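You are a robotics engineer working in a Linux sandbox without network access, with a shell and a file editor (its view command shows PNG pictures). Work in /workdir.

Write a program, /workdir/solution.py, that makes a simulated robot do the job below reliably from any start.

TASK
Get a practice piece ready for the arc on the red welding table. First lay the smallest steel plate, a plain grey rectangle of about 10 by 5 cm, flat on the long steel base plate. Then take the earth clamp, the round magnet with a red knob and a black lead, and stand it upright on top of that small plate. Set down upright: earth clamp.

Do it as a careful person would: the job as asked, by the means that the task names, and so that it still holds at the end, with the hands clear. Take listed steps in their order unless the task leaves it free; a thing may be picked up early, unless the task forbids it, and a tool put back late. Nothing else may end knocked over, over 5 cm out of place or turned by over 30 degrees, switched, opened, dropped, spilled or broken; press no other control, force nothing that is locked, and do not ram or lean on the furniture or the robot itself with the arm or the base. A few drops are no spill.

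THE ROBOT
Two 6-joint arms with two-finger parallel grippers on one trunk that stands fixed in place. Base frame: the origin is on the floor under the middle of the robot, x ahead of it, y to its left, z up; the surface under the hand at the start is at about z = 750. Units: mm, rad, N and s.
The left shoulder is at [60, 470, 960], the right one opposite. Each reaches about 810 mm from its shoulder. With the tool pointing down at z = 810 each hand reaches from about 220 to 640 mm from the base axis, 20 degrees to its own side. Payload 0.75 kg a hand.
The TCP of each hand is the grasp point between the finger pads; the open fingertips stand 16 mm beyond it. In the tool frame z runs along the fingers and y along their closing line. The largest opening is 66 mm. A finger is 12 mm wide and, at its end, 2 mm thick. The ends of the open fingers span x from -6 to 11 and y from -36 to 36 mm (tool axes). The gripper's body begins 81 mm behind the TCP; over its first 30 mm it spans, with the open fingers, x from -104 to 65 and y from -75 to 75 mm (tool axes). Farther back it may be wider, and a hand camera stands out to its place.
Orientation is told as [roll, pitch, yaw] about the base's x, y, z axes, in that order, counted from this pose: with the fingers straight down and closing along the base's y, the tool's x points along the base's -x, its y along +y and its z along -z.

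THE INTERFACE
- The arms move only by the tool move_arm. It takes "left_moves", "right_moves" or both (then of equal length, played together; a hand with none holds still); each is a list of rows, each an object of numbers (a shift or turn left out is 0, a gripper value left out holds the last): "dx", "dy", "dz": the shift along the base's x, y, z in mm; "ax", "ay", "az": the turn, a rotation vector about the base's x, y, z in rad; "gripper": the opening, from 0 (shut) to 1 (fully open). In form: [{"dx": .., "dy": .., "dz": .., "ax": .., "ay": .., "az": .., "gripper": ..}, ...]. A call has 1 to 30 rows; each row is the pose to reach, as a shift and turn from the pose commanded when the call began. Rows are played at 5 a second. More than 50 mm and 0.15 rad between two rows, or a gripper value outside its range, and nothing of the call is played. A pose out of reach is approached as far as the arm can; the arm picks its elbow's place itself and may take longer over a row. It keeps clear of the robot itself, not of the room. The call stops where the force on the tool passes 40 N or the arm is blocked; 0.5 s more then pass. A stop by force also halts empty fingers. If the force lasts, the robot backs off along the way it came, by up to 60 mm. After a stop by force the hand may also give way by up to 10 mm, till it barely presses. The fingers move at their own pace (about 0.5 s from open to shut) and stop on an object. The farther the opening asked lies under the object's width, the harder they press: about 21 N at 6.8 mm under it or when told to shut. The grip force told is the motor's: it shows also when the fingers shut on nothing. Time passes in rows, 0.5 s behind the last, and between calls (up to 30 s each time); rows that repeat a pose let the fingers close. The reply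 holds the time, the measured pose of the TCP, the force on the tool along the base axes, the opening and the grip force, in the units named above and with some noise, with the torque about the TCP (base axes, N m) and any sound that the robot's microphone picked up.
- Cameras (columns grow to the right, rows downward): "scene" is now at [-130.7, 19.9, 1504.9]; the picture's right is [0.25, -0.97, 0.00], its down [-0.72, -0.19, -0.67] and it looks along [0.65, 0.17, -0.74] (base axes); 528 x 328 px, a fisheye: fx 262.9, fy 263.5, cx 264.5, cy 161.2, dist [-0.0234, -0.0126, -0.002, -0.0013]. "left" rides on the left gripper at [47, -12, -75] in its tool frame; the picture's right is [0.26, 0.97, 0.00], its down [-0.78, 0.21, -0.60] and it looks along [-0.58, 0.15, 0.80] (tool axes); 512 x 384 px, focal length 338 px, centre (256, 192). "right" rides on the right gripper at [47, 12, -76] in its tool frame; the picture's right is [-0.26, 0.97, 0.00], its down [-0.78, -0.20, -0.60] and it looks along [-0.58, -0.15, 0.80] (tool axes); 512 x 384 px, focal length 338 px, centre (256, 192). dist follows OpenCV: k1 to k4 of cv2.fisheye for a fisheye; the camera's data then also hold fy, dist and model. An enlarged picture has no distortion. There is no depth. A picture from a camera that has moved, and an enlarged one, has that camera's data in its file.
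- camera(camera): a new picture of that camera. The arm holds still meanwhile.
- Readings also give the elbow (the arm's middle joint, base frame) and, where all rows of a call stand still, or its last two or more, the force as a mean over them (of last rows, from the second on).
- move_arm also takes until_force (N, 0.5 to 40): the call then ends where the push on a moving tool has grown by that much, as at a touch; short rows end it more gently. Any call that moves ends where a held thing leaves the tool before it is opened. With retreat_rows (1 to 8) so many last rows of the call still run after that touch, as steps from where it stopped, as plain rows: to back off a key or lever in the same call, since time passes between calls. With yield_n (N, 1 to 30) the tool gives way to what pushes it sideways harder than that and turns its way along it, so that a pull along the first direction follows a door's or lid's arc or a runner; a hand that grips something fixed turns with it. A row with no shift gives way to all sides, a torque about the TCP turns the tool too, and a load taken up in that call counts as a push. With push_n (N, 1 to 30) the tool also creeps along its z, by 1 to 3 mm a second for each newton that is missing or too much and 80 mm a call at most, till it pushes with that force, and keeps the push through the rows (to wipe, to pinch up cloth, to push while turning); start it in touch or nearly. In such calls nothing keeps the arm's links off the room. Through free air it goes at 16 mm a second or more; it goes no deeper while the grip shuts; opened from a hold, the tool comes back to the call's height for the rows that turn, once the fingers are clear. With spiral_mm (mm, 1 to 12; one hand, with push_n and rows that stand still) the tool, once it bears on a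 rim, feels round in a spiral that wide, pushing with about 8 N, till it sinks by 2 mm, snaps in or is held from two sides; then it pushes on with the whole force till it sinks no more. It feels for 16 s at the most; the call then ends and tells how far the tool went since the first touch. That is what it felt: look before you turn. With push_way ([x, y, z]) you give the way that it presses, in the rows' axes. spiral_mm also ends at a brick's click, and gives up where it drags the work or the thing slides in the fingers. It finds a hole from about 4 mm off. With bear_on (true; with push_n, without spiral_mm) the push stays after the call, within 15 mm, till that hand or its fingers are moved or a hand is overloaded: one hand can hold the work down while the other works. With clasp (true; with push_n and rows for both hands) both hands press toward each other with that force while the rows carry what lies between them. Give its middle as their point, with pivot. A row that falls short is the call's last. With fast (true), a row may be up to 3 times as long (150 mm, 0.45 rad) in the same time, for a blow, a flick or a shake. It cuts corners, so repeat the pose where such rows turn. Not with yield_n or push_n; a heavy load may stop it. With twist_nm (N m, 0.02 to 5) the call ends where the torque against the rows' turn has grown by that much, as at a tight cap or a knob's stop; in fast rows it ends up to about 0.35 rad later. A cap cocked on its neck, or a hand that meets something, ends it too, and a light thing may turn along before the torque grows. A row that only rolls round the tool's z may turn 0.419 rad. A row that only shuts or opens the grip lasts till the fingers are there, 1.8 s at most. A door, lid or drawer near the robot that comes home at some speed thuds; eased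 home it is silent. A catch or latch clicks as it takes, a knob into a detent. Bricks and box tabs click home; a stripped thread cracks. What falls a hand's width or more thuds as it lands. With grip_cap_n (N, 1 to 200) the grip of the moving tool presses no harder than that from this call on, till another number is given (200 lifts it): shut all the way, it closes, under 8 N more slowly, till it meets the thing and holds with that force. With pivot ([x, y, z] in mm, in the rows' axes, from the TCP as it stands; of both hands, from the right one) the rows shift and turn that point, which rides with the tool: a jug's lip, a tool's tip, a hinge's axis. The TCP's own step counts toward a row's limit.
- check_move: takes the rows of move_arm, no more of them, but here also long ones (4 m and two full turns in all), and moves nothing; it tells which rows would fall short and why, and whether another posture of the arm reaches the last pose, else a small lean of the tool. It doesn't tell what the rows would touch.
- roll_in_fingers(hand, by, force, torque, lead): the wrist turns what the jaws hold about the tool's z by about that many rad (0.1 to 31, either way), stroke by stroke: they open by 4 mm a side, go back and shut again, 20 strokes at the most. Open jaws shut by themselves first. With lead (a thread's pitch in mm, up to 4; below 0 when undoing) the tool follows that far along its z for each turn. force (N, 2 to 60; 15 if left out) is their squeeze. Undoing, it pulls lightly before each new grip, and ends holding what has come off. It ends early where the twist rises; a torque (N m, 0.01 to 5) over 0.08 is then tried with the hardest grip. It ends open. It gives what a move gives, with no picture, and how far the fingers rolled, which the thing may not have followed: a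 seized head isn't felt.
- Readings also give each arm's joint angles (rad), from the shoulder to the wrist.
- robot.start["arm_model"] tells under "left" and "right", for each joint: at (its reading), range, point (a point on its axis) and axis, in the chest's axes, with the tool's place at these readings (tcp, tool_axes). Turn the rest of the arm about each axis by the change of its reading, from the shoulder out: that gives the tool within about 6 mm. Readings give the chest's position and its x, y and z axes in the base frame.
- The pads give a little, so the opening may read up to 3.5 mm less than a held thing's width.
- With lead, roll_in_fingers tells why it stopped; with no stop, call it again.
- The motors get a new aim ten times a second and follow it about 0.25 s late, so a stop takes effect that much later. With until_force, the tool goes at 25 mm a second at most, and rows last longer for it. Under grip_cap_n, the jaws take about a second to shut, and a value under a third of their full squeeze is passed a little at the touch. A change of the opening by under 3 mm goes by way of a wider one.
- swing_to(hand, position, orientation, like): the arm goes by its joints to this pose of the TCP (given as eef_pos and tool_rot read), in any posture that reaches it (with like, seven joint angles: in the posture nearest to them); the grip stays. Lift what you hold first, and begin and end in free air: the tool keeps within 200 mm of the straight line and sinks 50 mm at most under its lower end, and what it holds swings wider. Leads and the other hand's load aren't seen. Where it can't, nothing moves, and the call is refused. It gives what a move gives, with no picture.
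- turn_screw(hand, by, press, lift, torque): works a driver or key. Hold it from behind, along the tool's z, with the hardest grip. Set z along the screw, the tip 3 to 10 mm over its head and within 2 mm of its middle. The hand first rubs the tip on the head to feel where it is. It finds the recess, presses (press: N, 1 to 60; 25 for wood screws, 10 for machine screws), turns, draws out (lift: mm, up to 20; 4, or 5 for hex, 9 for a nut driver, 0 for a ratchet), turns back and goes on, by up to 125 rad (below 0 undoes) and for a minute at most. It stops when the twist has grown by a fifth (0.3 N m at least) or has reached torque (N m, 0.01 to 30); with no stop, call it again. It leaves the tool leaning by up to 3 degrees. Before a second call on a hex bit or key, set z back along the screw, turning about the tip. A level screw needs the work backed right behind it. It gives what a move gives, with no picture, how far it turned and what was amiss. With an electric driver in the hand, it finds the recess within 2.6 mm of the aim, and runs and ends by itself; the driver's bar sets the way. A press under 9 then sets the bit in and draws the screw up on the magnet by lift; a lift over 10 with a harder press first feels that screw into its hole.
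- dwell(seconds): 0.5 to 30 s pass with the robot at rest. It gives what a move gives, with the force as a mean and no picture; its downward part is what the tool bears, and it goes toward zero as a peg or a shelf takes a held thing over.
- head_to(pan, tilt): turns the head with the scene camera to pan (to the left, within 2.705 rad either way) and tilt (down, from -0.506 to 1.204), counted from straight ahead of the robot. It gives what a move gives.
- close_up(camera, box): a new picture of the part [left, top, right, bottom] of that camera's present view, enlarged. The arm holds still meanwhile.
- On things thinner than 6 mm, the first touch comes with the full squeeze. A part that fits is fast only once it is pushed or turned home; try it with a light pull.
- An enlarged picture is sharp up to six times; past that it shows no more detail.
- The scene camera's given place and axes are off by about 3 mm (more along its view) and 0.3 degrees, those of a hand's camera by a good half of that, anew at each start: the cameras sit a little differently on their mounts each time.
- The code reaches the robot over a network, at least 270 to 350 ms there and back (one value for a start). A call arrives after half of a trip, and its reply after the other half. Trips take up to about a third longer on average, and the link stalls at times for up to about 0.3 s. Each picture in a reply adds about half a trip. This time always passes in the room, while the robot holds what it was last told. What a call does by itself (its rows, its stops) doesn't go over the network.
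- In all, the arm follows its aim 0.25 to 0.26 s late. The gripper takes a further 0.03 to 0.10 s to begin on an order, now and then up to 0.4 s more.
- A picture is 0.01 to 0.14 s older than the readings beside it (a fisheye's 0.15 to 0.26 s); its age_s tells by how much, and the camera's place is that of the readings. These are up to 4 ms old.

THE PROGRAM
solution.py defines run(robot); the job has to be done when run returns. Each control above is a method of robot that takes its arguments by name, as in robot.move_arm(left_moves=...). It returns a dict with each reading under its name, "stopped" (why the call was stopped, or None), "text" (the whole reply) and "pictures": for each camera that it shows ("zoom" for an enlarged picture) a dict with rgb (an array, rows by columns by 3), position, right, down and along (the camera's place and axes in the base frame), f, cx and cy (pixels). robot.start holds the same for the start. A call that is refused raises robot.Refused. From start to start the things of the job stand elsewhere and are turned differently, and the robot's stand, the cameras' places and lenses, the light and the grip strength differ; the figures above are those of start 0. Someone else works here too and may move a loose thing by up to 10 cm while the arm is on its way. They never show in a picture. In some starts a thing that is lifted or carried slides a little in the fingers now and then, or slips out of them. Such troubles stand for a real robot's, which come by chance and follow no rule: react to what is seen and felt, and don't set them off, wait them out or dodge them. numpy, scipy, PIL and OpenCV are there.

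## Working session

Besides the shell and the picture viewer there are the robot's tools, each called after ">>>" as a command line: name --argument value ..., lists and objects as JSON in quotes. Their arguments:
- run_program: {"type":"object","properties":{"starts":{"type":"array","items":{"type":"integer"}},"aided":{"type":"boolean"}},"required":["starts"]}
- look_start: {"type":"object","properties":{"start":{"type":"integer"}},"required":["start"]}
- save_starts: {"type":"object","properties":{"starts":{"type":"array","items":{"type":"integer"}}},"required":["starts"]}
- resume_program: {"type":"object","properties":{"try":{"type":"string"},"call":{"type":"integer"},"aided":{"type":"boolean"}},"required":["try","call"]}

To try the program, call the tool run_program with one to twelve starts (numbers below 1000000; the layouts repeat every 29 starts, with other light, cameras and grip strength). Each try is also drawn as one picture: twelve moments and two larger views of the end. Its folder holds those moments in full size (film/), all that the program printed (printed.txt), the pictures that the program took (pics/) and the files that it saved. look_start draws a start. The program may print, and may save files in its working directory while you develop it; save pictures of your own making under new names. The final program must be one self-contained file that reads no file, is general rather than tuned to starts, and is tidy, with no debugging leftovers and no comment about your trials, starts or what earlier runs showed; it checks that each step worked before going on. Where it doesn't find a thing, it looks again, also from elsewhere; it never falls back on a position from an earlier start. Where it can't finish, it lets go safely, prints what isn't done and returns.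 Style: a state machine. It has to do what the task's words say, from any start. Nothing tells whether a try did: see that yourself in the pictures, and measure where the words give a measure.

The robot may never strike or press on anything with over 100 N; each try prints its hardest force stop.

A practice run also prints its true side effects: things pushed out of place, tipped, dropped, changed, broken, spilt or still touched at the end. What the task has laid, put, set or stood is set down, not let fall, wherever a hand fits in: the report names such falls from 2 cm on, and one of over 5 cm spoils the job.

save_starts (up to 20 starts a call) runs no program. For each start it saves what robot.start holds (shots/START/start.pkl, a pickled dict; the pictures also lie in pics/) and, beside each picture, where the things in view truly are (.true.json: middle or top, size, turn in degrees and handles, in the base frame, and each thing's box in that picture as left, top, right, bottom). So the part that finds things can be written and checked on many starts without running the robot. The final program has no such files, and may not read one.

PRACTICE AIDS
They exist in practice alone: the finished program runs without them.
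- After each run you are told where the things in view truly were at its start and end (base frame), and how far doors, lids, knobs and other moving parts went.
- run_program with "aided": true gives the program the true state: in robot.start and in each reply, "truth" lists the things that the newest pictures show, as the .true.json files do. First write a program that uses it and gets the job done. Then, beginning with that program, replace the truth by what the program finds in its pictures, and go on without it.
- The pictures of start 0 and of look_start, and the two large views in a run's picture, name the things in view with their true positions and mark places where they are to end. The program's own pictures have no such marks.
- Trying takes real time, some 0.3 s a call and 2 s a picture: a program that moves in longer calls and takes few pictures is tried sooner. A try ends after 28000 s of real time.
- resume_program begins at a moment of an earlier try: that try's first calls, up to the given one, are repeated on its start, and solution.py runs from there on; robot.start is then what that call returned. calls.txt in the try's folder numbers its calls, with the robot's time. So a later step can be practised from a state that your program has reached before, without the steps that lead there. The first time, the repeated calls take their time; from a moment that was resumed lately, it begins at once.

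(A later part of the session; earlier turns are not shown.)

```bash
cd /workdir; cat dev/p4_job.py; cat dev/rec.py dev/build.py dev/logs.py dev/t6.py dev/mont.py
```

```text
# ---------------------------------------------------------------- planning

PITCHES = np.array([0.0, -0.1, -0.2, -0.3, -0.4, -0.5, -0.6, 0.15, 0.3])
LEAD_TURN = 0.35     # the clamp is turned this much toward its lead's slack


@dataclass
class Plan:
    """Which arm grips a thing in which pose, and the pose in which it sets it down."""
    arm: Arm
    pick: np.ndarray
    place: np.ndarray


def crowding(gap):
    return (np.maximum(10 - gap, 0) / 3) ** 2


def pack(points, yaw, pitch):
    return np.stack(np.broadcast_arrays(*np.moveaxis(points, -1, 0), yaw, pitch), -1)


def tips_on(point, yaw, pitch):
    """The pose whose fingertips stand on the level of the point, to both sides of it."""
    lift = 7.5 * abs(np.sin(pitch))[..., None] * UP
    return pack(point - FINGER_TIP * tool_axes(yaw, pitch)[..., 2] + lift, yaw, pitch)


def knob_over(point):
    return point + KNOB_HEIGHT * UP


def clamp_options(arm, table, targets):
    """Ways to take the clamp to each of the targets: their costs, picks and places."""
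    clamp = table.clamp
    yaw, pitch = lattice(np.arange(-1.6, 1.61, 0.2), PITCHES).reshape(-1, 2).T
    picks = pack(clamp.knob, yaw, pitch)
    swing = LEAD_TURN * np.clip((targets[..., 1:2] - clamp.knob[1]) / 120, -1, 1)
    places = pack(knob_over(targets)[..., None, :], yaw + swing, pitch)
    costs = arm.strain(picks) + crowding(table.clearance(placed(OPEN_HAND, picks), ["stand"])) + yaw ** 2
    return costs + arm.strain(places), picks, places


def plan_clamp(arms, table, coupon):
    options = []
    for arm in arms:
        costs, picks, places = clamp_options(arm, table, coupon.top)
        best = costs.argmin()
        options.append((costs[best], Plan(arm, picks[best], places[best])))
    return min(options, key=lambda option: option[0])


def free_spots(arms, table):
    """Places for the small plate on the base plate: their middles, ways and costs."""
    base = table.base
    spots = base.top + lattice(np.arange(-200, 201, 10), np.arange(-60, 61, 10), [0]).reshape(-1, 3) @ base.axes().T
    across = wrap(base.yaw + np.pi / 2, np.pi)
    yaws = np.repeat(across + np.array([0, np.pi / 2, -np.pi / 2]), len(spots))
    onward = np.min([clamp_options(arm, table, spots + COUPON_SIZE[2] * UP)[0].min(-1) for arm in arms], 0)
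    onward += np.linalg.norm(spots - table.clamp.knob, axis=-1) / 60
    spots, costs = np.tile(spots, (3, 1)), np.tile(onward, 3) + 4 * abs(yaws - across)
    face = lattice(np.linspace(-50, 50, 11), np.linspace(-25, 25, 6), [0]).reshape(-1, 3)
    covered = placed(face, pack(spots, yaws, 0.0))
    margin, room = -base.outside(covered).max(-1), table.at(table.to_marks, covered).min(-1)
    costs += crowding(margin - 12) + crowding(room - 4) + 200 * ((margin < 8) | (room < 5))
    order = np.argsort(costs)[:250]
    return spots[order], yaws[order], costs[order]


def plan_coupon(arms, table, coupon):
    spots, spot_yaws, spot_costs = free_spots(arms, table)
    things = ["clutter", "stand", "clamp"] + ["base"] * int(table.base.outside(coupon.top) > 0)
    half_turns, along, aside = lattice([-1, 0, 1], [-12, -6, 0, 6, 12], [-4, 0, 4]).reshape(-1, 3).T
    options = []
    for arm in arms:
        bearing = arm.bearing(coupon.top)
        yaws = bearing + wrap(coupon.yaw - bearing, np.pi) + np.pi * half_turns
        grips = (coupon.top - COUPON_SIZE[2] * UP
                 + along[:, None] * heading(yaws) + aside[:, None] * heading(yaws + np.pi / 2))
        for pitch in PITCHES[PITCHES > -0.45]:
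            picks = tips_on(grips, yaws, pitch)
            pick_costs = (arm.strain(picks) + crowding(table.clearance(placed(OPEN_HAND, picks), things))
                          + 0.5 * (yaws - bearing / 3) ** 2 + (along / 9) ** 2 + abs(aside) / 4)
            pick = pick_costs.argmin()
            places = tips_on(spots + along[pick] * heading(spot_yaws), spot_yaws, pitch)
            place_costs = (spot_costs + arm.strain(places)
                           + crowding(table.clearance(placed(OPEN_HAND, places), ["clutter", "clamp"]) - 10))
            place = place_costs.argmin()
            options.append((pick_costs[pick] + place_costs[place], Plan(arm, picks[pick], places[place])))
    return min(options, key=lambda option: option[0])


def carrying_path(table, start, goal, load, things):
    """Poses from over start to over goal that keep the load low, yet clear of the things."""
    stretch = max(np.linalg.norm((goal - start)[:2]) / 15, abs(goal[3] - start[3]) / 0.12)
    path = np.linspace(start, goal, int(stretch) + 2)
    path[:, 2] = goal[2]
    lifts = np.arange(16, 120, 3.0)
    tries = path[:, None] + lifts[:, None] * [0, 0, 1, 0, 0]
    clear = table.clearance(placed(load, tries), things) > 11
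    path[:, 2] += ndimage.maximum_filter1d(lifts[clear.argmax(-1)], 3)
    path[:2, 2] = np.maximum(path[:2, 2], start[2] + 12)
    return path


# ---------------------------------------------------------------- the job

class Job:
    """A state machine: each state is a method that does its step and returns the next."""
    SETBACKS_ALLOWED = 12

    def __init__(self, robot):
        self.rig = Rig(robot)
        self.table = self.coupon = self.clamp = self.plan = None
        self.held_width = None      # the width of what is in the hand
        self.held_clamp = None      # the clamp in the tool frame
        self.rounds = self.setbacks = 0
        self.open_steps = ["lay the small plate on the base plate", "stand the earth clamp on the small plate"]

    def run(self):
        state = self.survey
        while state:
            note("state", state.__name__)
            try:
                state = state()
            except Setback as setback:
                print(f"{state.__name__}: {setback}")
                self.setbacks += 1
                state = self.recover
        print("Not done: " + "; ".join(self.open_steps) if self.open_steps else "Done.")

    # Looking

    def survey(self):
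        """With the arms out of the way, find everything and choose the next step."""
        for arm in self.rig.arms:
            arm.park()
        if self.rig.head is None:
            self.rig.aim_head(0.05, 0.9)
        view = self.rig.overview()
        base = find_base(view)
        if base is None:
            raise Setback("the base plate is not seen")
        self.clamp = self.locate_clamp(view)
        self.coupon = self.locate_coupon(view, base)
        note("found", base, self.coupon, self.clamp)
        self.table = Table(view, base, self.coupon, self.clamp)
        if self.coupon is None or self.clamp is None:
            raise Setback("a thing is not seen")
        laid = base.outside(self.coupon.corners()).max() < -2
        stood = self.clamp_stands_on(self.coupon)
        self.open_steps = [step for step, done in (("lay the small plate on the base plate", laid),
                                                   ("stand the earth clamp on the small plate", laid and stood))
                           if not done]
        self.rounds += 1
        if not self.open_steps or self.rounds > self.SETBACKS_ALLOWED:
            return None
        return self.reach_clamp if laid else self.reach_coupon

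    def locate_clamp(self, overview):
        for spot in red_spots(overview, np.r_[AREA.mean(0), TABLE + 62], 520, 3):
            clamp = find_clamp(self.rig.zoom(square(spot - 15 * UP, 70)), spot, 25, depth=25)
            if clamp:
                return clamp
        return None

    def locate_coupon(self, overview, base):
        def uncovered(view):
            return view.without(self.clamp.hull()) if self.clamp else view

        centre = np.r_[AREA.mean(0), TABLE + 10]
        places = [slab.top for slab in search_slab(uncovered(overview), COUPON_SIZE, centre, 520, 2.0, plain=True)]
        for place in places:
            coupon = find_coupon(uncovered(self.rig.zoom(square(place, 90))), base, place, 30)
            if coupon:
                return coupon
        return None

    def clamp_stands_on(self, coupon):
        foot = slid(self.table.view, self.clamp.foot(), coupon.top[2])
        note("stands", coupon.local(foot), self.clamp.foot()[2], np.degrees(self.clamp.tilt()))
        return (coupon.outside(foot) < -15 and abs(self.clamp.foot()[2] - coupon.top[2]) < 14
                and self.clamp.tilt() < 0.13)

    # The small plate

    def reach_coupon(self):
        """Come down over the small plate, measuring it again on the way."""
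        cost, self.plan = plan_coupon(self.rig.arms, self.table, self.coupon)
        note("plan", cost, self.plan.arm.side, self.plan.pick, self.plan.place)
        if cost > 200:
            raise Setback("no way was found to take the small plate to the base plate")
        arm = self.plan.arm
        arm.hover(self.table, self.plan.pick)
        for back, height, tolerance in ((35, 105, 6.0), (0, 30, 2.5)):
            arm.settle(self.plan.pick + np.r_[height * UP - back * heading(self.plan.pick[3]), 0, 0], 16, tolerance)
            seen = find_coupon(arm.look(self.table), self.table.base, self.coupon.top, 16)
            turned = seen and wrap(seen.yaw - self.coupon.yaw, np.pi)
            if seen is None or abs(turned) > 0.2:
                raise Setback("the small plate is no longer where it was")
            note("seen coupon", seen.top - self.coupon.top, np.degrees(turned))
            self.plan.pick += np.r_[seen.top - self.coupon.top, turned, 0]
            self.coupon = seen
        return self.grip_coupon

    def grip_coupon(self):
        arm = self.plan.arm
        above = arm.touch_down(self.plan.pick)
        if above > 4.5:
            raise Setback("a finger came down on something")
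        self.close_on(COUPON_SIZE[1], "the small plate")
        self.plan.place[2] += above
        return self.carry_coupon

    def carry_coupon(self):
        pos, tool = self.plan.arm.frame()
        face = lattice(np.linspace(-50, 50, 6), np.linspace(-30, 30, 4), [-COUPON_SIZE[2]]).reshape(-1, 3)
        load = (self.coupon.top + face @ self.coupon.axes().T - pos) @ tool
        self.carry(self.plan.place, np.r_[load, OPEN_HAND], ["clutter", "base", "clamp"])
        return self.lay_coupon

    def lay_coupon(self):
        self.plan.arm.look(self.table, lattice([-65, 65], [-27, 27], [-10, 35]).reshape(-1, 3))
        self.set_down(self.plan.place, press=2)
        return self.survey

    # The clamp

    def reach_clamp(self):
        """Bring the open fingers to the knob, measuring it again on the way."""
        cost, self.plan = plan_clamp(self.rig.arms, self.table, self.coupon)
        note("plan", cost, self.plan.arm.side, self.plan.pick, self.plan.place)
        if cost > 200:
            raise Setback("no way was found to take the clamp to the small plate")
        arm, tool = self.plan.arm, tool_axes(*self.plan.pick[3:])
        arm.hover(self.table, self.plan.pick)
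        for stand_off, tolerance, depth in (((25, 0, -60), 6.0, 8), ((0, 0, -4), 2.5, 3)):
            arm.settle(self.plan.pick + np.r_[tool @ stand_off, 0, 0], 14, tolerance)
            seen = find_clamp(arm.look(self.table), self.clamp.knob, 22, depth)
            if seen is None:
                raise Setback("the clamp is no longer where it was")
            note("seen clamp", seen.knob - self.clamp.knob, seen.axis)
            self.clamp, self.plan.pick[:3] = seen, seen.knob
        return self.grip_clamp

    def grip_clamp(self):
        arm = self.plan.arm
        arm.settle(self.plan.pick, 4)
        pos, tool = arm.frame()
        self.held_clamp = Clamp((self.clamp.knob - pos) @ tool * [1, 0, 1], self.clamp.axis @ tool)
        self.close_on(KNOB_WIDTH - 1, "the clamp")
        self.measure_held_clamp()
        return self.carry_clamp

    def carry_clamp(self):
        self.carry(self.plan.place, self.held_clamp.hull(), ["clutter", "base"])
        return self.stand_clamp

    def stand_clamp(self):
        """Set the clamp upright over the middle of the small plate, if that still lies there."""
        arm = self.plan.arm
        arm.settle(raised(self.plan.place, 16), 8, 5.0)
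        self.measure_held_clamp()
        pos, tool = arm.frame()
        view = arm.cover(self.rig.zoom(square(self.coupon.top, 90))).without(pos + self.held_clamp.hull() @ tool.T)
        score, seen = fit_slab(view, self.coupon)
        note("coupon under clamp", score, seen.top - self.coupon.top)
        if score < 0.25:
            raise Setback("the small plate is no longer where it was")
        self.coupon = seen
        self.set_down(self.standing_pose(seen.top, self.plan.place), press=3)
        return self.survey

    def measure_held_clamp(self):
        arm, held = self.plan.arm, self.held_clamp
        view = arm.look(self.table, held.hull())
        pos, tool = arm.frame()
        score, clamp = fit_clamp(view, Clamp(pos + tool @ held.knob, tool @ held.axis), 2.0, 2.0, 0.08)
        if score < 0.35:
            raise Setback("the clamp is not seen in the hand")
        self.held_clamp = Clamp((clamp.knob - pos) @ tool, clamp.axis @ tool)
        note("held", score, self.held_clamp.knob, self.held_clamp.axis, clamp.foot())

    def standing_pose(self, target, planned):
        """The pose that has the held clamp's foot on the target, as upright as the arm allows."""
        held = self.held_clamp
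        pitch = planned[4] + np.linspace(-0.4, 0.4, 81)
        tools = tool_axes(planned[3], pitch)
        poses = pack(target - tools @ held.foot(), planned[3], pitch)
        tilt = np.arccos(np.clip((tools @ held.axis)[:, 2], -1, 1))
        return poses[(self.plan.arm.strain(poses) + (tilt / 0.02) ** 2).argmin()]

    # Steps that both things share

    def close_on(self, width, name):
        self.plan.arm.grip(0.0)
        if not self.plan.arm.holds(width):
            raise Setback(f"the fingers missed {name}")
        self.held_width = width

    def check_hold(self):
        if not self.plan.arm.holds(self.held_width):
            raise Setback("what was held has slipped")

    def carry(self, goal, load, things):
        arm = self.plan.arm
        path = carrying_path(self.table, arm.pose(), goal, load, things)
        note("path", path[:, 2] - goal[2])
        arm.settle(path[0], 5, 5.0)
        for part in np.array_split(path[1:], max(len(path) // 5, 1)):
            self.check_hold()
            arm.move(*part, step=16)
        self.check_hold()

    def set_down(self, pose, press):
        self.plan.arm.touch_down(pose, press)
        self.plan.arm.grip(1.0)
        self.held_width = None
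        self.plan.arm.rise()

    def recover(self):
        """Put back what is still held, let go and draw back."""
        self.plan and self.plan.arm.grip(1.0)
        return self.survey if self.setbacks < 3 else None


def run(robot):
    Job(robot).run()

import pickle as _pk, time as _tm
_out=open('trace.txt','w')
def _fmt(a):
    if isinstance(a,Slab): return f'slab({_fmt(a.top)} {np.degrees(a.yaw):.1f})'
    if isinstance(a,Clamp): return f'clamp({_fmt(a.knob)} {_fmt(a.axis)})'
    if isinstance(a,str) or a is None: return str(a)
    return np.array2string(np.round(np.asarray(a,float),2),separator=' ',max_line_width=400,suppress_small=True).replace('  ',' ').replace('  ',' ')
def note(*a): print('   ',*map(_fmt,a),file=_out,flush=True)
class _Rec:
    def __init__(s,r): s.r=r; s.start=r.start; s.Refused=r.Refused; s.log=[('start',{},r.start)]
    def __getattr__(s,n):
        def f(**k):
            o=getattr(s.r,n)(**k); s.log.append((n,k,o))
            h=[h for h in('left','right') if h+'_moves' in k]
            if h:
                h=h[0];A=[a for a in _job.rig.arms if a.side==h][0];_job.rig.readings.update(o)
                print(f'#{len(s.log)-1} t={o["t"]} {h[0]} n={len(k[h+"_moves"])}',_fmt(A.pose()),'F',o[h+'_force'],'w',o[h+'_gripper_width'],o['stopped'] or '',[l for l in o['text'].split('\n') if not l.startswith(('left','right','t:','chest','head','stopped'))] or '',file=_out,flush=True)
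            else:
                print(f'#{len(s.log)-1}',n,k.get('camera',''),[(t['name'][-6:],t['centre'],t['yaw'],t['tilt']) for t in o.get('truth',[]) if t['name'] in('steel coupon','magnetic earth clamp')] or '',file=_out,flush=True)
            return o
        return f
def run(robot):
    global _job
    r=_Rec(robot)
    try:
        _job=Job(r);_job.run()
    finally:
        note('cpu',_tm.process_time())
        for n,k,o in r.log:
            o['pictures']={c:{**p,'rgb':cv2.imencode('.png',p['rgb'])[1]} for c,p in o.get('pictures',{}).items()}
        _pk.dump(r.log,open('log.pkl','wb'))
import sys,re
s=''.join(open(f'/workdir/dev/{n}.py').read() for n in('p1_see','p2_map','p3_arm','p4_job'))
if 'final' in sys.argv:
    s=re.sub(r'^ *note\(.*\n','',s,flags=re.M)
else:
    s=re.sub(r'( *)print\(f"\{state.__name__\}: \{setback\}"\)',r'\g<0>;note("SETBACK",str(setback))',s)
    s+=open('/workdir/dev/rec.py').read()
    for x in sys.argv[1:]: s+='\n'+open(x).read()
open('/workdir/solution.py','w').write(s)
import pickle,cv2,numpy as np
def load(run):
    L=pickle.load(open(run+'/log.pkl','rb'))
    for n,k,o in L:
        for c,p in o['pictures'].items(): p['rgb']=cv2.imdecode(p['rgb'],1)
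    return L
class Fake:
    def __init__(s,start): s.start=start
import sys,time; sys.path.insert(0,'dev')
from logs import *; from mont import mont
for n in('p1_see','p2_map','p3_arm','p4_job'): exec(open(f'dev/{n}.py').read())
np.set_printoptions(precision=2,suppress=True,linewidth=170)
N=[]
def note(*a): N.append(a)
def pop():
    s=' '.join(f'{a[0]}='+' '.join(str(np.round(np.float64(b),2)) for b in a[1:]) for a in N); N.clear(); return s
class Play:
    Refused=KeyError
    def __init__(s,L): s.start=L[0][2];s.L=L;s.i=0
    def camera(s,camera): return s.L[s.i][2]
for s in (11,):
    L=load(f'runs/005_start{s}');R=Play(L);rig=Rig(R)
    T={t['name']:t for t in L[5][2]['truth']}
    w,c,k=[View(L[i][2]['pictures']['zoom']) for i in (5,6,7)]
    sh,sk=find_stand(w);Q=turn(-sk*UP);piv=np.array([STAND_FRONT,0,0])
    w,c,k=[v.placed(piv+Q@(v.pos-piv-[sh,0,0]),Q@v.axes) for v in (w,c,k)]
    b=find_base(w);q=find_coupon(c,b,np.array(T['steel coupon']['centre']),30)
    K=find_clamp(k,np.array(T['magnetic earth clamp']['centre'])+[-13,0,7],25,25)
    M=Table(w,b,q,K);N.clear()
    t=time.time();cost,P=plan_coupon(rig.arms,M,q)
    print(s,'plan',round(cost,1),P.arm.side,P.pick,P.place,P.place[:2]-b.top[:2],round(time.time()-t,1))
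    cost,P2=plan_clamp(rig.arms,M,Slab(np.r_[P.place[:2],764],0,COUPON_SIZE));print('  clamp',round(cost,1),P2.arm.side,P2.pick,P2.place)
    n=0
    for i in range(8,len(L)):
        rig.readings.update(L[i][2])
        if L[i][0]=='camera':
            R.i=i;A=[a for a in rig.arms if a.side==L[i][1]['camera']][0];t=time.time();v=A.look(M);n+=1
            x=N.pop();r=f'reg {x[2]} cc {x[3]:.2f}'
            if n in(2,3):
                f=find_coupon(v,b,q.top,16);print('    ',r,'coupon',f and (f.top-q.top,np.degrees(wrap(f.yaw-q.yaw,np.pi)).round(1)),pop(),round(time.time()-t,1))
            elif n in(5,6):
                f=find_clamp(v,K.knob,22,8 if n==5 else 3);print('    ',r,'clamp',f and (f.knob-K.knob,f.knob[2].round(1),f.axis),pop(),round(time.time()-t,1))
            else: print('    ',r)
import sys,numpy as np
from PIL import Image,ImageDraw
def mont(files,out,cols=3,w=528,h=400):
    rows=(len(files)+cols-1)//cols
    M=Image.new('RGB',(cols*w,rows*h))
    for i,f in enumerate(files):
        im=Image.open(f).convert('RGB') if isinstance(f,str) else Image.fromarray(f)
        im.thumbnail((w,h))
        if isinstance(f,str): ImageDraw.Draw(im).text((2,2),'/'.join(f.split('/')[-3:]),fill=(255,255,0))
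        M.paste(im,((i%cols)*w,(i//cols)*h))
    M.save(out)
if __name__=='__main__': mont(sys.argv[3:],sys.argv[1],int(sys.argv[2]))
```

```bash
cd /workdir; cut -c1-230 runs/006_start16/trace.txt
```

```text
    state survey
#1 t=2.5 r n=9 [ 332.4 -468.3 1001.4  0.  0.01] F [12.1, 1.6, 0.0] w 66.2  
#2 t=5.5 l n=11 [ 333.5 468.2 1005.2  0.  0.01] F [14.0, -0.7, 1.4] w 66.1  
#3 head_to  [('coupon', [298.0, 113.0, 753.0], 76.0, 0), (' clamp', [359.0, -141.0, 808.0], -90.0, 1)]
#4 dwell  [('coupon', [298.0, 113.0, 753.0], 76.0, 0), (' clamp', [359.0, -141.0, 808.0], -90.0, 1)]
#5 camera scene [('coupon', [298.0, 113.0, 753.0], 76.0, 0), (' clamp', [359.0, -141.0, 808.0], -90.0, 1)]
#6 close_up scene [('coupon', [298.0, 113.0, 753.0], 76.0, 0), (' clamp', [359.0, -141.0, 808.0], -90.0, 1)]
#7 close_up scene [('coupon', [298.0, 113.0, 753.0], 76.0, 0), (' clamp', [359.0, -141.0, 808.0], -90.0, 1)]
    sides [0.79 0.88 0.69 0.61]
    spot 0.63
    spot 0.44
    spot 0.43
#8 close_up scene [('coupon', [298.0, 113.0, 753.0], 76.0, 0), (' clamp', [359.0, -141.0, 808.0], -90.0, 1)]
    spot 0.6
    clamp parts [0.51 0.82 0.64 0.77]
#9 close_up scene [('coupon', [298.0, 113.0, 753.0], 76.0, 0), (' clamp', [359.0, -141.0, 808.0], -90.0, 1)]
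    sides [0.72 0.88 0.8 0.69]
    found slab([ 568.75 -140.95 758. ] 90.0) slab([298.52 115.72 756. ] 76.1) clamp([ 343.72 -139.42 834.58] [ 0.04 -0.01 1. ])
    stands [-238.07 -124.86 -0. ] 787.62 2.42
    state reach_coupon
    plan 17.59 right [297.39 111.13 767.5 1.33 -0.3 ] [544.03 -70.95 775.5 -0. -0.3 ]
#10 t=15.6 r n=14 [256.4 8.9 930.4 0.59 -0.01] F [-7.5, -18.9, -3.7] w 66.2  
#11 camera right [('coupon', [298.0, 113.0, 753.0], 76.0, 0), (' clamp', [359.0, -141.0, 808.0], -90.0, 1)]
    reg [-1.4 1.02 -2.82] [ 2.52 -3.95 2.08] 0.73 [0. 0. 0. 0. 0. 0.]
#12 t=20.7 r n=9 [256.98 11.05 930.17 1.33 0. ] F [-2.6, -4.5, 1.8] w 66.2  
#13 t=23.0 r n=7 [286.94 77.92 873.52 1.34 -0.3 ] F [-0.1, 1.4, 4.6] w 66.2  
#14 camera right [('coupon', [298.0, 113.0, 753.0], 76.0, 0), (' clamp', [359.0, -141.0, 808.0], -90.0, 1)]
    reg [0.13 0.04 0.01] [ 0.01 0.55 -0.42] 0.36 [-0.59 0.69 -1.6 0.42 2.6 2.17]
    sides [0.61 0.63 0.54]
    seen coupon [-0.74 -0.48 0. ] -0.21
#15 t=26.7 r n=7 [296.56 106.22 792.76 1.32 -0.29] F [-7.4, -20.9, 4.1] w 66.2  
#16 t=27.9 r n=2 [297.19 112.28 796.8 1.32 -0.31] F [-7.7, -19.1, 1.9] w 66.2  
#17 camera right [('coupon', [298.0, 113.0, 753.0], 76.0, 0), (' clamp', [359.0, -141.0, 808.0], -90.0, 1)]
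    reg [-0.02 -0.02 0.01] [-0.28 0.92 -0.06] 0.59 [-0.6 0.76 -1.62 0.53 2.44 2.11]
    sides [0.67 0.66 0.67]
    seen coupon [ 0.28 -0.29 0. ] 0.06
    state grip_coupon
#18 t=30.4 r n=4 [296.29 113.2 784.58 1.33 -0.31] F [1.2, 4.5, 4.8] w 66.2  
#19 t=31.6 r n=2 [296.32 110.37 778.76 1.33 -0.3 ] F [-2.1, -2.8, 4.2] w 66.2  
#20 t=33.0 r n=3 [296.79 109.19 771.67 1.33 -0.29] F [-9.9, -22.8, 3.8] w 66.2  
#21 t=34.2 r n=2 [296.8 108.88 769.16 1.33 -0.29] F [-8.4, -18.9, 4.1] w 66.2  
#22 t=35.4 r n=2 [297.1 109.18 768.85 1.33 -0.29] F [-3.6, -6.5, 5.3] w 66.2  
#23 t=36.6 r n=2 [297.31 109.17 768.44 1.33 -0.29] F [-6.1, -13.9, 8.8] w 66.2  
#24 t=37.8 r n=2 [297.31 109.27 768.44 1.33 -0.29] F [-7.2, -15.5, 4.7] w 66.2  
    touch 0.94 2.
#25 t=39.6 r n=4 [297.6 109.36 768.44 1.33 -0.29] F [-5.6, -14.0, 5.2] w 49.5  
    state carry_coupon
    path [16. 16. 16. 16. 16. 16. 16. 16. 16. 16. 16. 16. 16. 16. 16. 16. 16. 16. 16. 16. 16. 16.]
#26 t=41.6 r n=6 [295.01 103.75 768.53 1.33 -0.26] F [3.7, 9.7, -8.5] w 49.5  
#27 t=43.6 r n=6 [296.35 104.99 781.01 1.33 -0.26] F [0.2, 0.0, -11.9] w 49.5  
#28 t=45.2 r n=4 [298.73 111.29 794.09 1.33 -0.3 ] F [7.9, 19.0, -7.8] w 49.5  
#29 t=47.5 r n=7 [366.43 59.87 795.48 0.96 -0.3 ] F [12.6, 24.1, -8.8] w 49.5  
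#30 t=49.7 r n=7 [426.24 16.43 793.99 0.63 -0.31] F [4.4, 8.3, -9.2] w 49.5  
#31 t=51.7 r n=6 [487.21 -23.16 816.39 0.32 -0.33] F [-16.0, -19.4, 0.4] w 49.5  
#32 t=53.9 r n=7 [543.46 -71.49 791.65 0. -0.3 ] F [-20.2, -21.1, 0.2] w 49.5  
    state lay_coupon
#33 camera right [('coupon', [549.0, -70.0, 776.0], 0.0, 2), (' clamp', [359.0, -141.0, 808.0], -90.0, 1)]
    reg [0. 0. 0.] [0. 0. 0.] 0. [-0.53 0.98 -2.04 0.47 2.65 2.21]
#34 t=55.6 r n=2 [545.8 -70.63 791.39 -0.01 -0.31] F [-4.7, -2.1, 2.1] w 49.5  
#35 t=56.8 r n=2 [543.88 -71.37 785.99 -0. -0.3 ] F [4.9, 5.2, 1.3] w 49.5  
#36 t=58.0 r n=2 [543.26 -71.04 785.6 0.01 -0.3 ] F [-11.2, -10.6, -0.5] w 49.5  
#37 t=59.2 r n=2 [543.51 -71.44 787.52 -0. -0.29] F [-18.5, -16.7, -0.3] w 49.5  
#38 t=60.6 r n=3 [545.72 -70.71 788.68 -0. -0.3 ] F [-0.4, 0.0, 2.1] w 49.5  
#39 t=61.8 r n=2 [545.98 -70.62 786.95 -0. -0.31] F [5.4, 4.1, 2.1] w 49.5  
#40 t=63.0 r n=2 [546.22 -70.11 785.93 0. -0.31] F [3.1, 3.4, 3.4] w 49.5  
#41 t=64.2 r n=2 [546.32 -70.02 783.72 0. -0.31] F [2.9, 3.3, 3.7] w 49.5  
#42 t=65.4 r n=2 [546.24 -70.03 780.91 0. -0.31] F [3.3, 2.1, 2.8] w 49.5  
#43 t=66.6 r n=2 [546.14 -70.14 778.71 -0. -0.31] F [3.4, 3.6, 3.7] w 49.5  
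#44 t=67.8 r n=2 [545.93 -70.35 776.41 0. -0.31] F [-19.3, -18.4, 4.5] w 49.5  
#45 t=69.0 r n=2 [546.04 -70.26 776.4 0. -0.31] F [-18.4, -17.3, 5.4] w 49.5  
#46 t=70.2 r n=2 [547.18 -69.98 776.48 0. -0.32] F [-5.4, -4.3, 8.8] w 49.5  
#47 t=71.4 r n=2 [547.18 -69.98 776.48 0. -0.32] F [3.8, 4.4, 6.2] w 49.5  
    touch 0.03 2.
#48 t=73.2 r n=4 [545.84 -69.66 776.6 0. -0.31] F [-17.5, -15.6, 3.6] w 65.7  
#49 t=76.4 r n=12 [502.62 -71.1 897.19 0. -0.29] F [16.7, 16.2, -2.9] w 65.7  
    state survey
#50 t=79.8 r n=13 [ 330.56 -465.13 1026.84 -0.01 -0.02] F [11.6, 1.5, 2.2] w 65.7  
#51 close_up scene [('coupon', [553.0, -68.0, 761.0], 0.0, 0), (' clamp', [359.0, -141.0, 808.0], -90.0, 1)]
    sides [0.79 0.88 0.69 0.61]
    spot 0.64
    spot 0.44
    spot 0.43
#52 close_up scene [('coupon', [553.0, -68.0, 761.0], 0.0, 0), (' clamp', [359.0, -141.0, 808.0], -90.0, 1)]
    spot 0.6
    clamp parts [0.51 0.82 0.64 0.77]
#53 close_up scene [('coupon', [553.0, -68.0, 761.0], 0.0, 0), (' clamp', [359.0, -141.0, 808.0], -90.0, 1)]
    sides [0.52 0.73 0.9 0.67]
    found slab([ 568.78 -140.92 758. ] 90.0) slab([554.38 -66.44 764. ] 0.2) clamp([ 343.67 -139.4 834.65] [ 0.04 -0.01 1. ])
    stands [-197.52 -76.53 0. ] 787.7 2.45
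    state reach_clamp
    plan 6.42 right [ 343.67 -139.4 834.65 -0.  -0.4 ] [554.38 -66.44 811.  0.21 -0.4 ]
#54 t=85.4 r n=10 [ 342.88 -144.12 927.73 -0.01 -0.01] F [-8.3, -11.6, -2.6] w 65.7  
#55 t=87.4 r n=6 [ 297.02 -138.98 872.68 0.  -0.38] F [6.2, 13.3, -3.2] w 65.7  
#56 t=88.6 r n=2 [ 297.73 -139.22 880.26 0.  -0.4 ] F [5.5, 12.4, -3.5] w 65.7  
#57 camera right [('coupon', [553.0, -68.0, 761.0], 0.0, 0), (' clamp', [359.0, -141.0, 808.0], -90.0, 1)]
    reg [-0.23 0.18 0.07] [-1.82 -2.59 -1.58] 0.47 [-0.53 0.98 -2.04 0.47 2.65 2.21]
    spot 0.49
    clamp parts [0.52 0.82 0.59 0.68]
    seen clamp [ 2.78 -0.06 -4.94] [0.05 0.01 1. ]
#58 t=92.5 r n=6 [ 342.03 -142.04 841.74 -0.  -0.4 ] F [-7.3, -8.5, 3.5] w 65.7  
#59 t=93.9 r n=3 [ 344.31 -140.21 834.19 0.  -0.4 ] F [-6.6, -9.7, 4.2] w 65.7  
#60 camera right [('coupon', [553.0, -68.0, 761.0], 0.0, 0), (' clamp', [359.0, -141.0, 808.0], -90.0, 1)]
    reg [ 0.1 0.03 -0.01] [-0.31 -0.06 0.4 ] 0.39 [-0.48 0.77 -1.42 0.5 2.51 2.22]
    spot 0.45
    clamp parts [0.4 0.83 0.61 0.7 ]
    seen clamp [ 1.54 -0.72 -2.44] [ 0.04 -0. 1. ]
    state grip_clamp
#61 t=96.8 r n=4 [ 348.06 -139.05 827.02 0.  -0.4 ] F [-7.1, -9.7, 4.4] w 65.7  
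#62 t=98.8 r n=4 [ 349.39 -138.49 827.34 0.  -0.4 ] F [-5.2, -8.1, 2.2] w 29.3  
#63 camera right [('coupon', [553.0, -68.0, 761.0], 0.0, 0), (' clamp', [360.0, -140.0, 808.0], -91.0, 1)]
    reg [-0.06 -0.03 0.03] [-0.09 -0.06 -0.09] 0.44 [-0.49 0.66 -1.33 0.59 2.45 2.19]
    clamp parts [0.31 0.81 0.61 0.73]
    held 0.53 [ 0.68 0.78 -0.55] [-0.43 0.02 -0.9 ] [ 346.56 -138.71 780.53]
    state carry_clamp
    path [31. 31. 31. 31. 31. 31. 31. 31. 31. 31. 31. 31. 31. 28. 16. 16.]
#64 t=101.8 r n=4 [ 347.84 -142.09 827.92 0.01 -0.39] F [0.9, -0.8, -10.4] w 29.3  
#65 t=103.4 r n=4 [ 349.34 -139.7 838.21 -0.  -0.4 ] F [3.2, 2.8, -12.0] w 29.3  
#66 t=105.4 r n=6 [ 416.51 -108.59 854.6  0.08 -0.42] F [-10.5, -11.8, -1.0] w 29.3  
#67 t=107.6 r n=7 [484.78 -89.43 838.72 0.15 -0.39] F [-13.8, -13.6, -0.8] w 29.3  
#68 t=109.8 r n=7 [553.38 -66.05 824.56 0.21 -0.4 ] F [-21.1, -16.9, -1.9] w 29.3  
    state stand_clamp
#69 camera right [('coupon', [553.0, -68.0, 761.0], 0.0, 0), (' clamp', [565.0, -62.0, 806.0], -79.0, 1)]
    reg [ 0.37 -0.37 0.12] [1.31 1.92 1.81] 0.47 [-0.46 0.67 -1.32 0.51 2.48 2.23]
    clamp parts [0.25 0.78 0.61 0.69]
    held 0.5 [0.41 0.95 0.11] [-0.45 0.02 -0.9 ] [551.83 -64.67 779.19]
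#70 close_up scene [('coupon', [553.0, -68.0, 761.0], 0.0, 0), (' clamp', [565.0, -62.0, 806.0], -79.0, 1)]
    sides [0.62 0.87 0.6 ]
    coupon under clamp 0.6 [0. 0.14 0. ]
#71 t=112.9 r n=2 [556.05 -68.48 811.97 0.21 -0.44] F [17.1, 18.3, -0.9] w 29.5  
#72 t=114.3 r n=3 [553.81 -67.59 811.88 0.21 -0.45] F [17.3, 16.4, -8.5] w 29.5  
#73 t=115.7 r n=3 [552.6 -67.05 812.09 0.21 -0.44] F [12.9, 12.8, -13.2] w 29.5  
#74 t=117.2 r n=3 [552.13 -66.84 811.58 0.22 -0.44] F [7.5, 6.8, 0.6] w 29.5 stopped in row 3 (right hand): the force on the tool passed its limit at 40 N (the readings are from after the stop); the commanded pose is now the measu
    SETBACK the right arm stopped in row 3 (right hand): the force on the tool passed its limit at 40 N (the readings are from after the stop); the commanded pose is now the measured one
    state recover
#75 t=118.9 r n=4 [552.41 -66.94 811.58 0.22 -0.44] F [6.6, 7.1, 0.6] w 66.0  ['stops so far: 1, the hardest at 40 N']
    state survey
#76 t=121.8 r n=10 [506.89 -75.96 908.87 0.22 -0.43] F [15.7, 16.8, -3.1] w 66.0  ['stops so far: 1, the hardest at 40 N']
#77 t=125.2 r n=13 [ 329.83 -467.06 1021.18 -0.  -0.02] F [11.9, 0.6, 0.9] w 66.0  ['stops so far: 1, the hardest at 40 N']
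#78 close_up scene [('coupon', [544.0, -63.0, 761.0], 10.0, 0), (' clamp', [558.0, -58.0, 792.0], -69.0, 1)]
    sides [0.79 0.92 0.69 0.6 ]
    spot 0.57
    spot 0.44
    spot 0.43
#79 close_up scene [('coupon', [544.0, -63.0, 761.0], 10.0, 0), (' clamp', [558.0, -58.0, 792.0], -69.0, 1)]
    spot 0.58
    clamp parts [0.59 0.82 0.67 0.74]
#80 close_up scene [('coupon', [544.0, -63.0, 761.0], 10.0, 0), (' clamp', [558.0, -58.0, 792.0], -69.0, 1)]
    sides [0.13 0.11 0.04]
    sides [0.13 0.08 0.04]
#81 close_up scene [('coupon', [544.0, -63.0, 761.0], 10.0, 0), (' clamp', [558.0, -58.0, 792.0], -69.0, 1)]
    sides [0.11 0.02 0.11]
    sides [0.11 0.02 0.08]
    sides [0.07 0.13]
#82 close_up scene [('coupon', [544.0, -63.0, 761.0], 10.0, 0), (' clamp', [558.0, -58.0, 792.0], -69.0, 1)]
    sides [0.2 0.05 0.06]
    sides [0.15 0. ]
    sides [0.07 0.17 0.04]
    found slab([ 568.71 -140.96 758. ] 90.0) None clamp([547.39 -61.53 812.82] [0.05 0. 1. ])
    SETBACK a thing is not seen
    state recover
#83 t=130.8 r n=4 [ 329.04 -467.35 1020.9 -0.  -0.02] F [9.0, 1.2, 0.6] w 66.0  ['stops so far: 1, the hardest at 40 N']
    state survey
#84 close_up scene [('coupon', [544.0, -63.0, 761.0], 10.0, 0), (' clamp', [558.0, -58.0, 792.0], -69.0, 1)]
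    sides [0.79 0.92 0.69 0.6 ]
    spot 0.58
    spot 0.44
    spot 0.43
#85 close_up scene [('coupon', [544.0, -63.0, 761.0], 10.0, 0), (' clamp', [558.0, -58.0, 792.0], -69.0, 1)]
    spot 0.58
    clamp parts [0.59 0.82 0.68 0.74]
#86 close_up scene [('coupon', [544.0, -63.0, 761.0], 10.0, 0), (' clamp', [558.0, -58.0, 792.0], -69.0, 1)]
    sides [0.12 0.12 0.05]
    sides [0.05 0.14 0.03]
    sides [0.1 0.01 0.11]
#87 close_up scene [('coupon', [544.0, -63.0, 761.0], 10.0, 0), (' clamp', [558.0, -58.0, 792.0], -69.0, 1)]
    sides [0.11 0. 0.09]
    sides [0.12 0.04 0.07]
#88 close_up scene [('coupon', [544.0, -63.0, 761.0], 10.0, 0), (' clamp', [558.0, -58.0, 792.0], -69.0, 1)]
    sides [0.13 0.1 0.05]
    sides [0.1 0.1]
    sides [0.03 0.15 0.02]
    found slab([ 568.68 -140.97 758. ] 90.0) None clamp([547.34 -61.52 812.92] [0.05 0. 1. ])
    SETBACK a thing is not seen
    state recover
#89 t=136.5 r n=4 [ 328.23 -467.75 1021.01 -0.  -0.02] F [6.8, 0.9, -0.9] w 66.0  ['stops so far: 1, the hardest at 40 N']
    cpu 15.44
```

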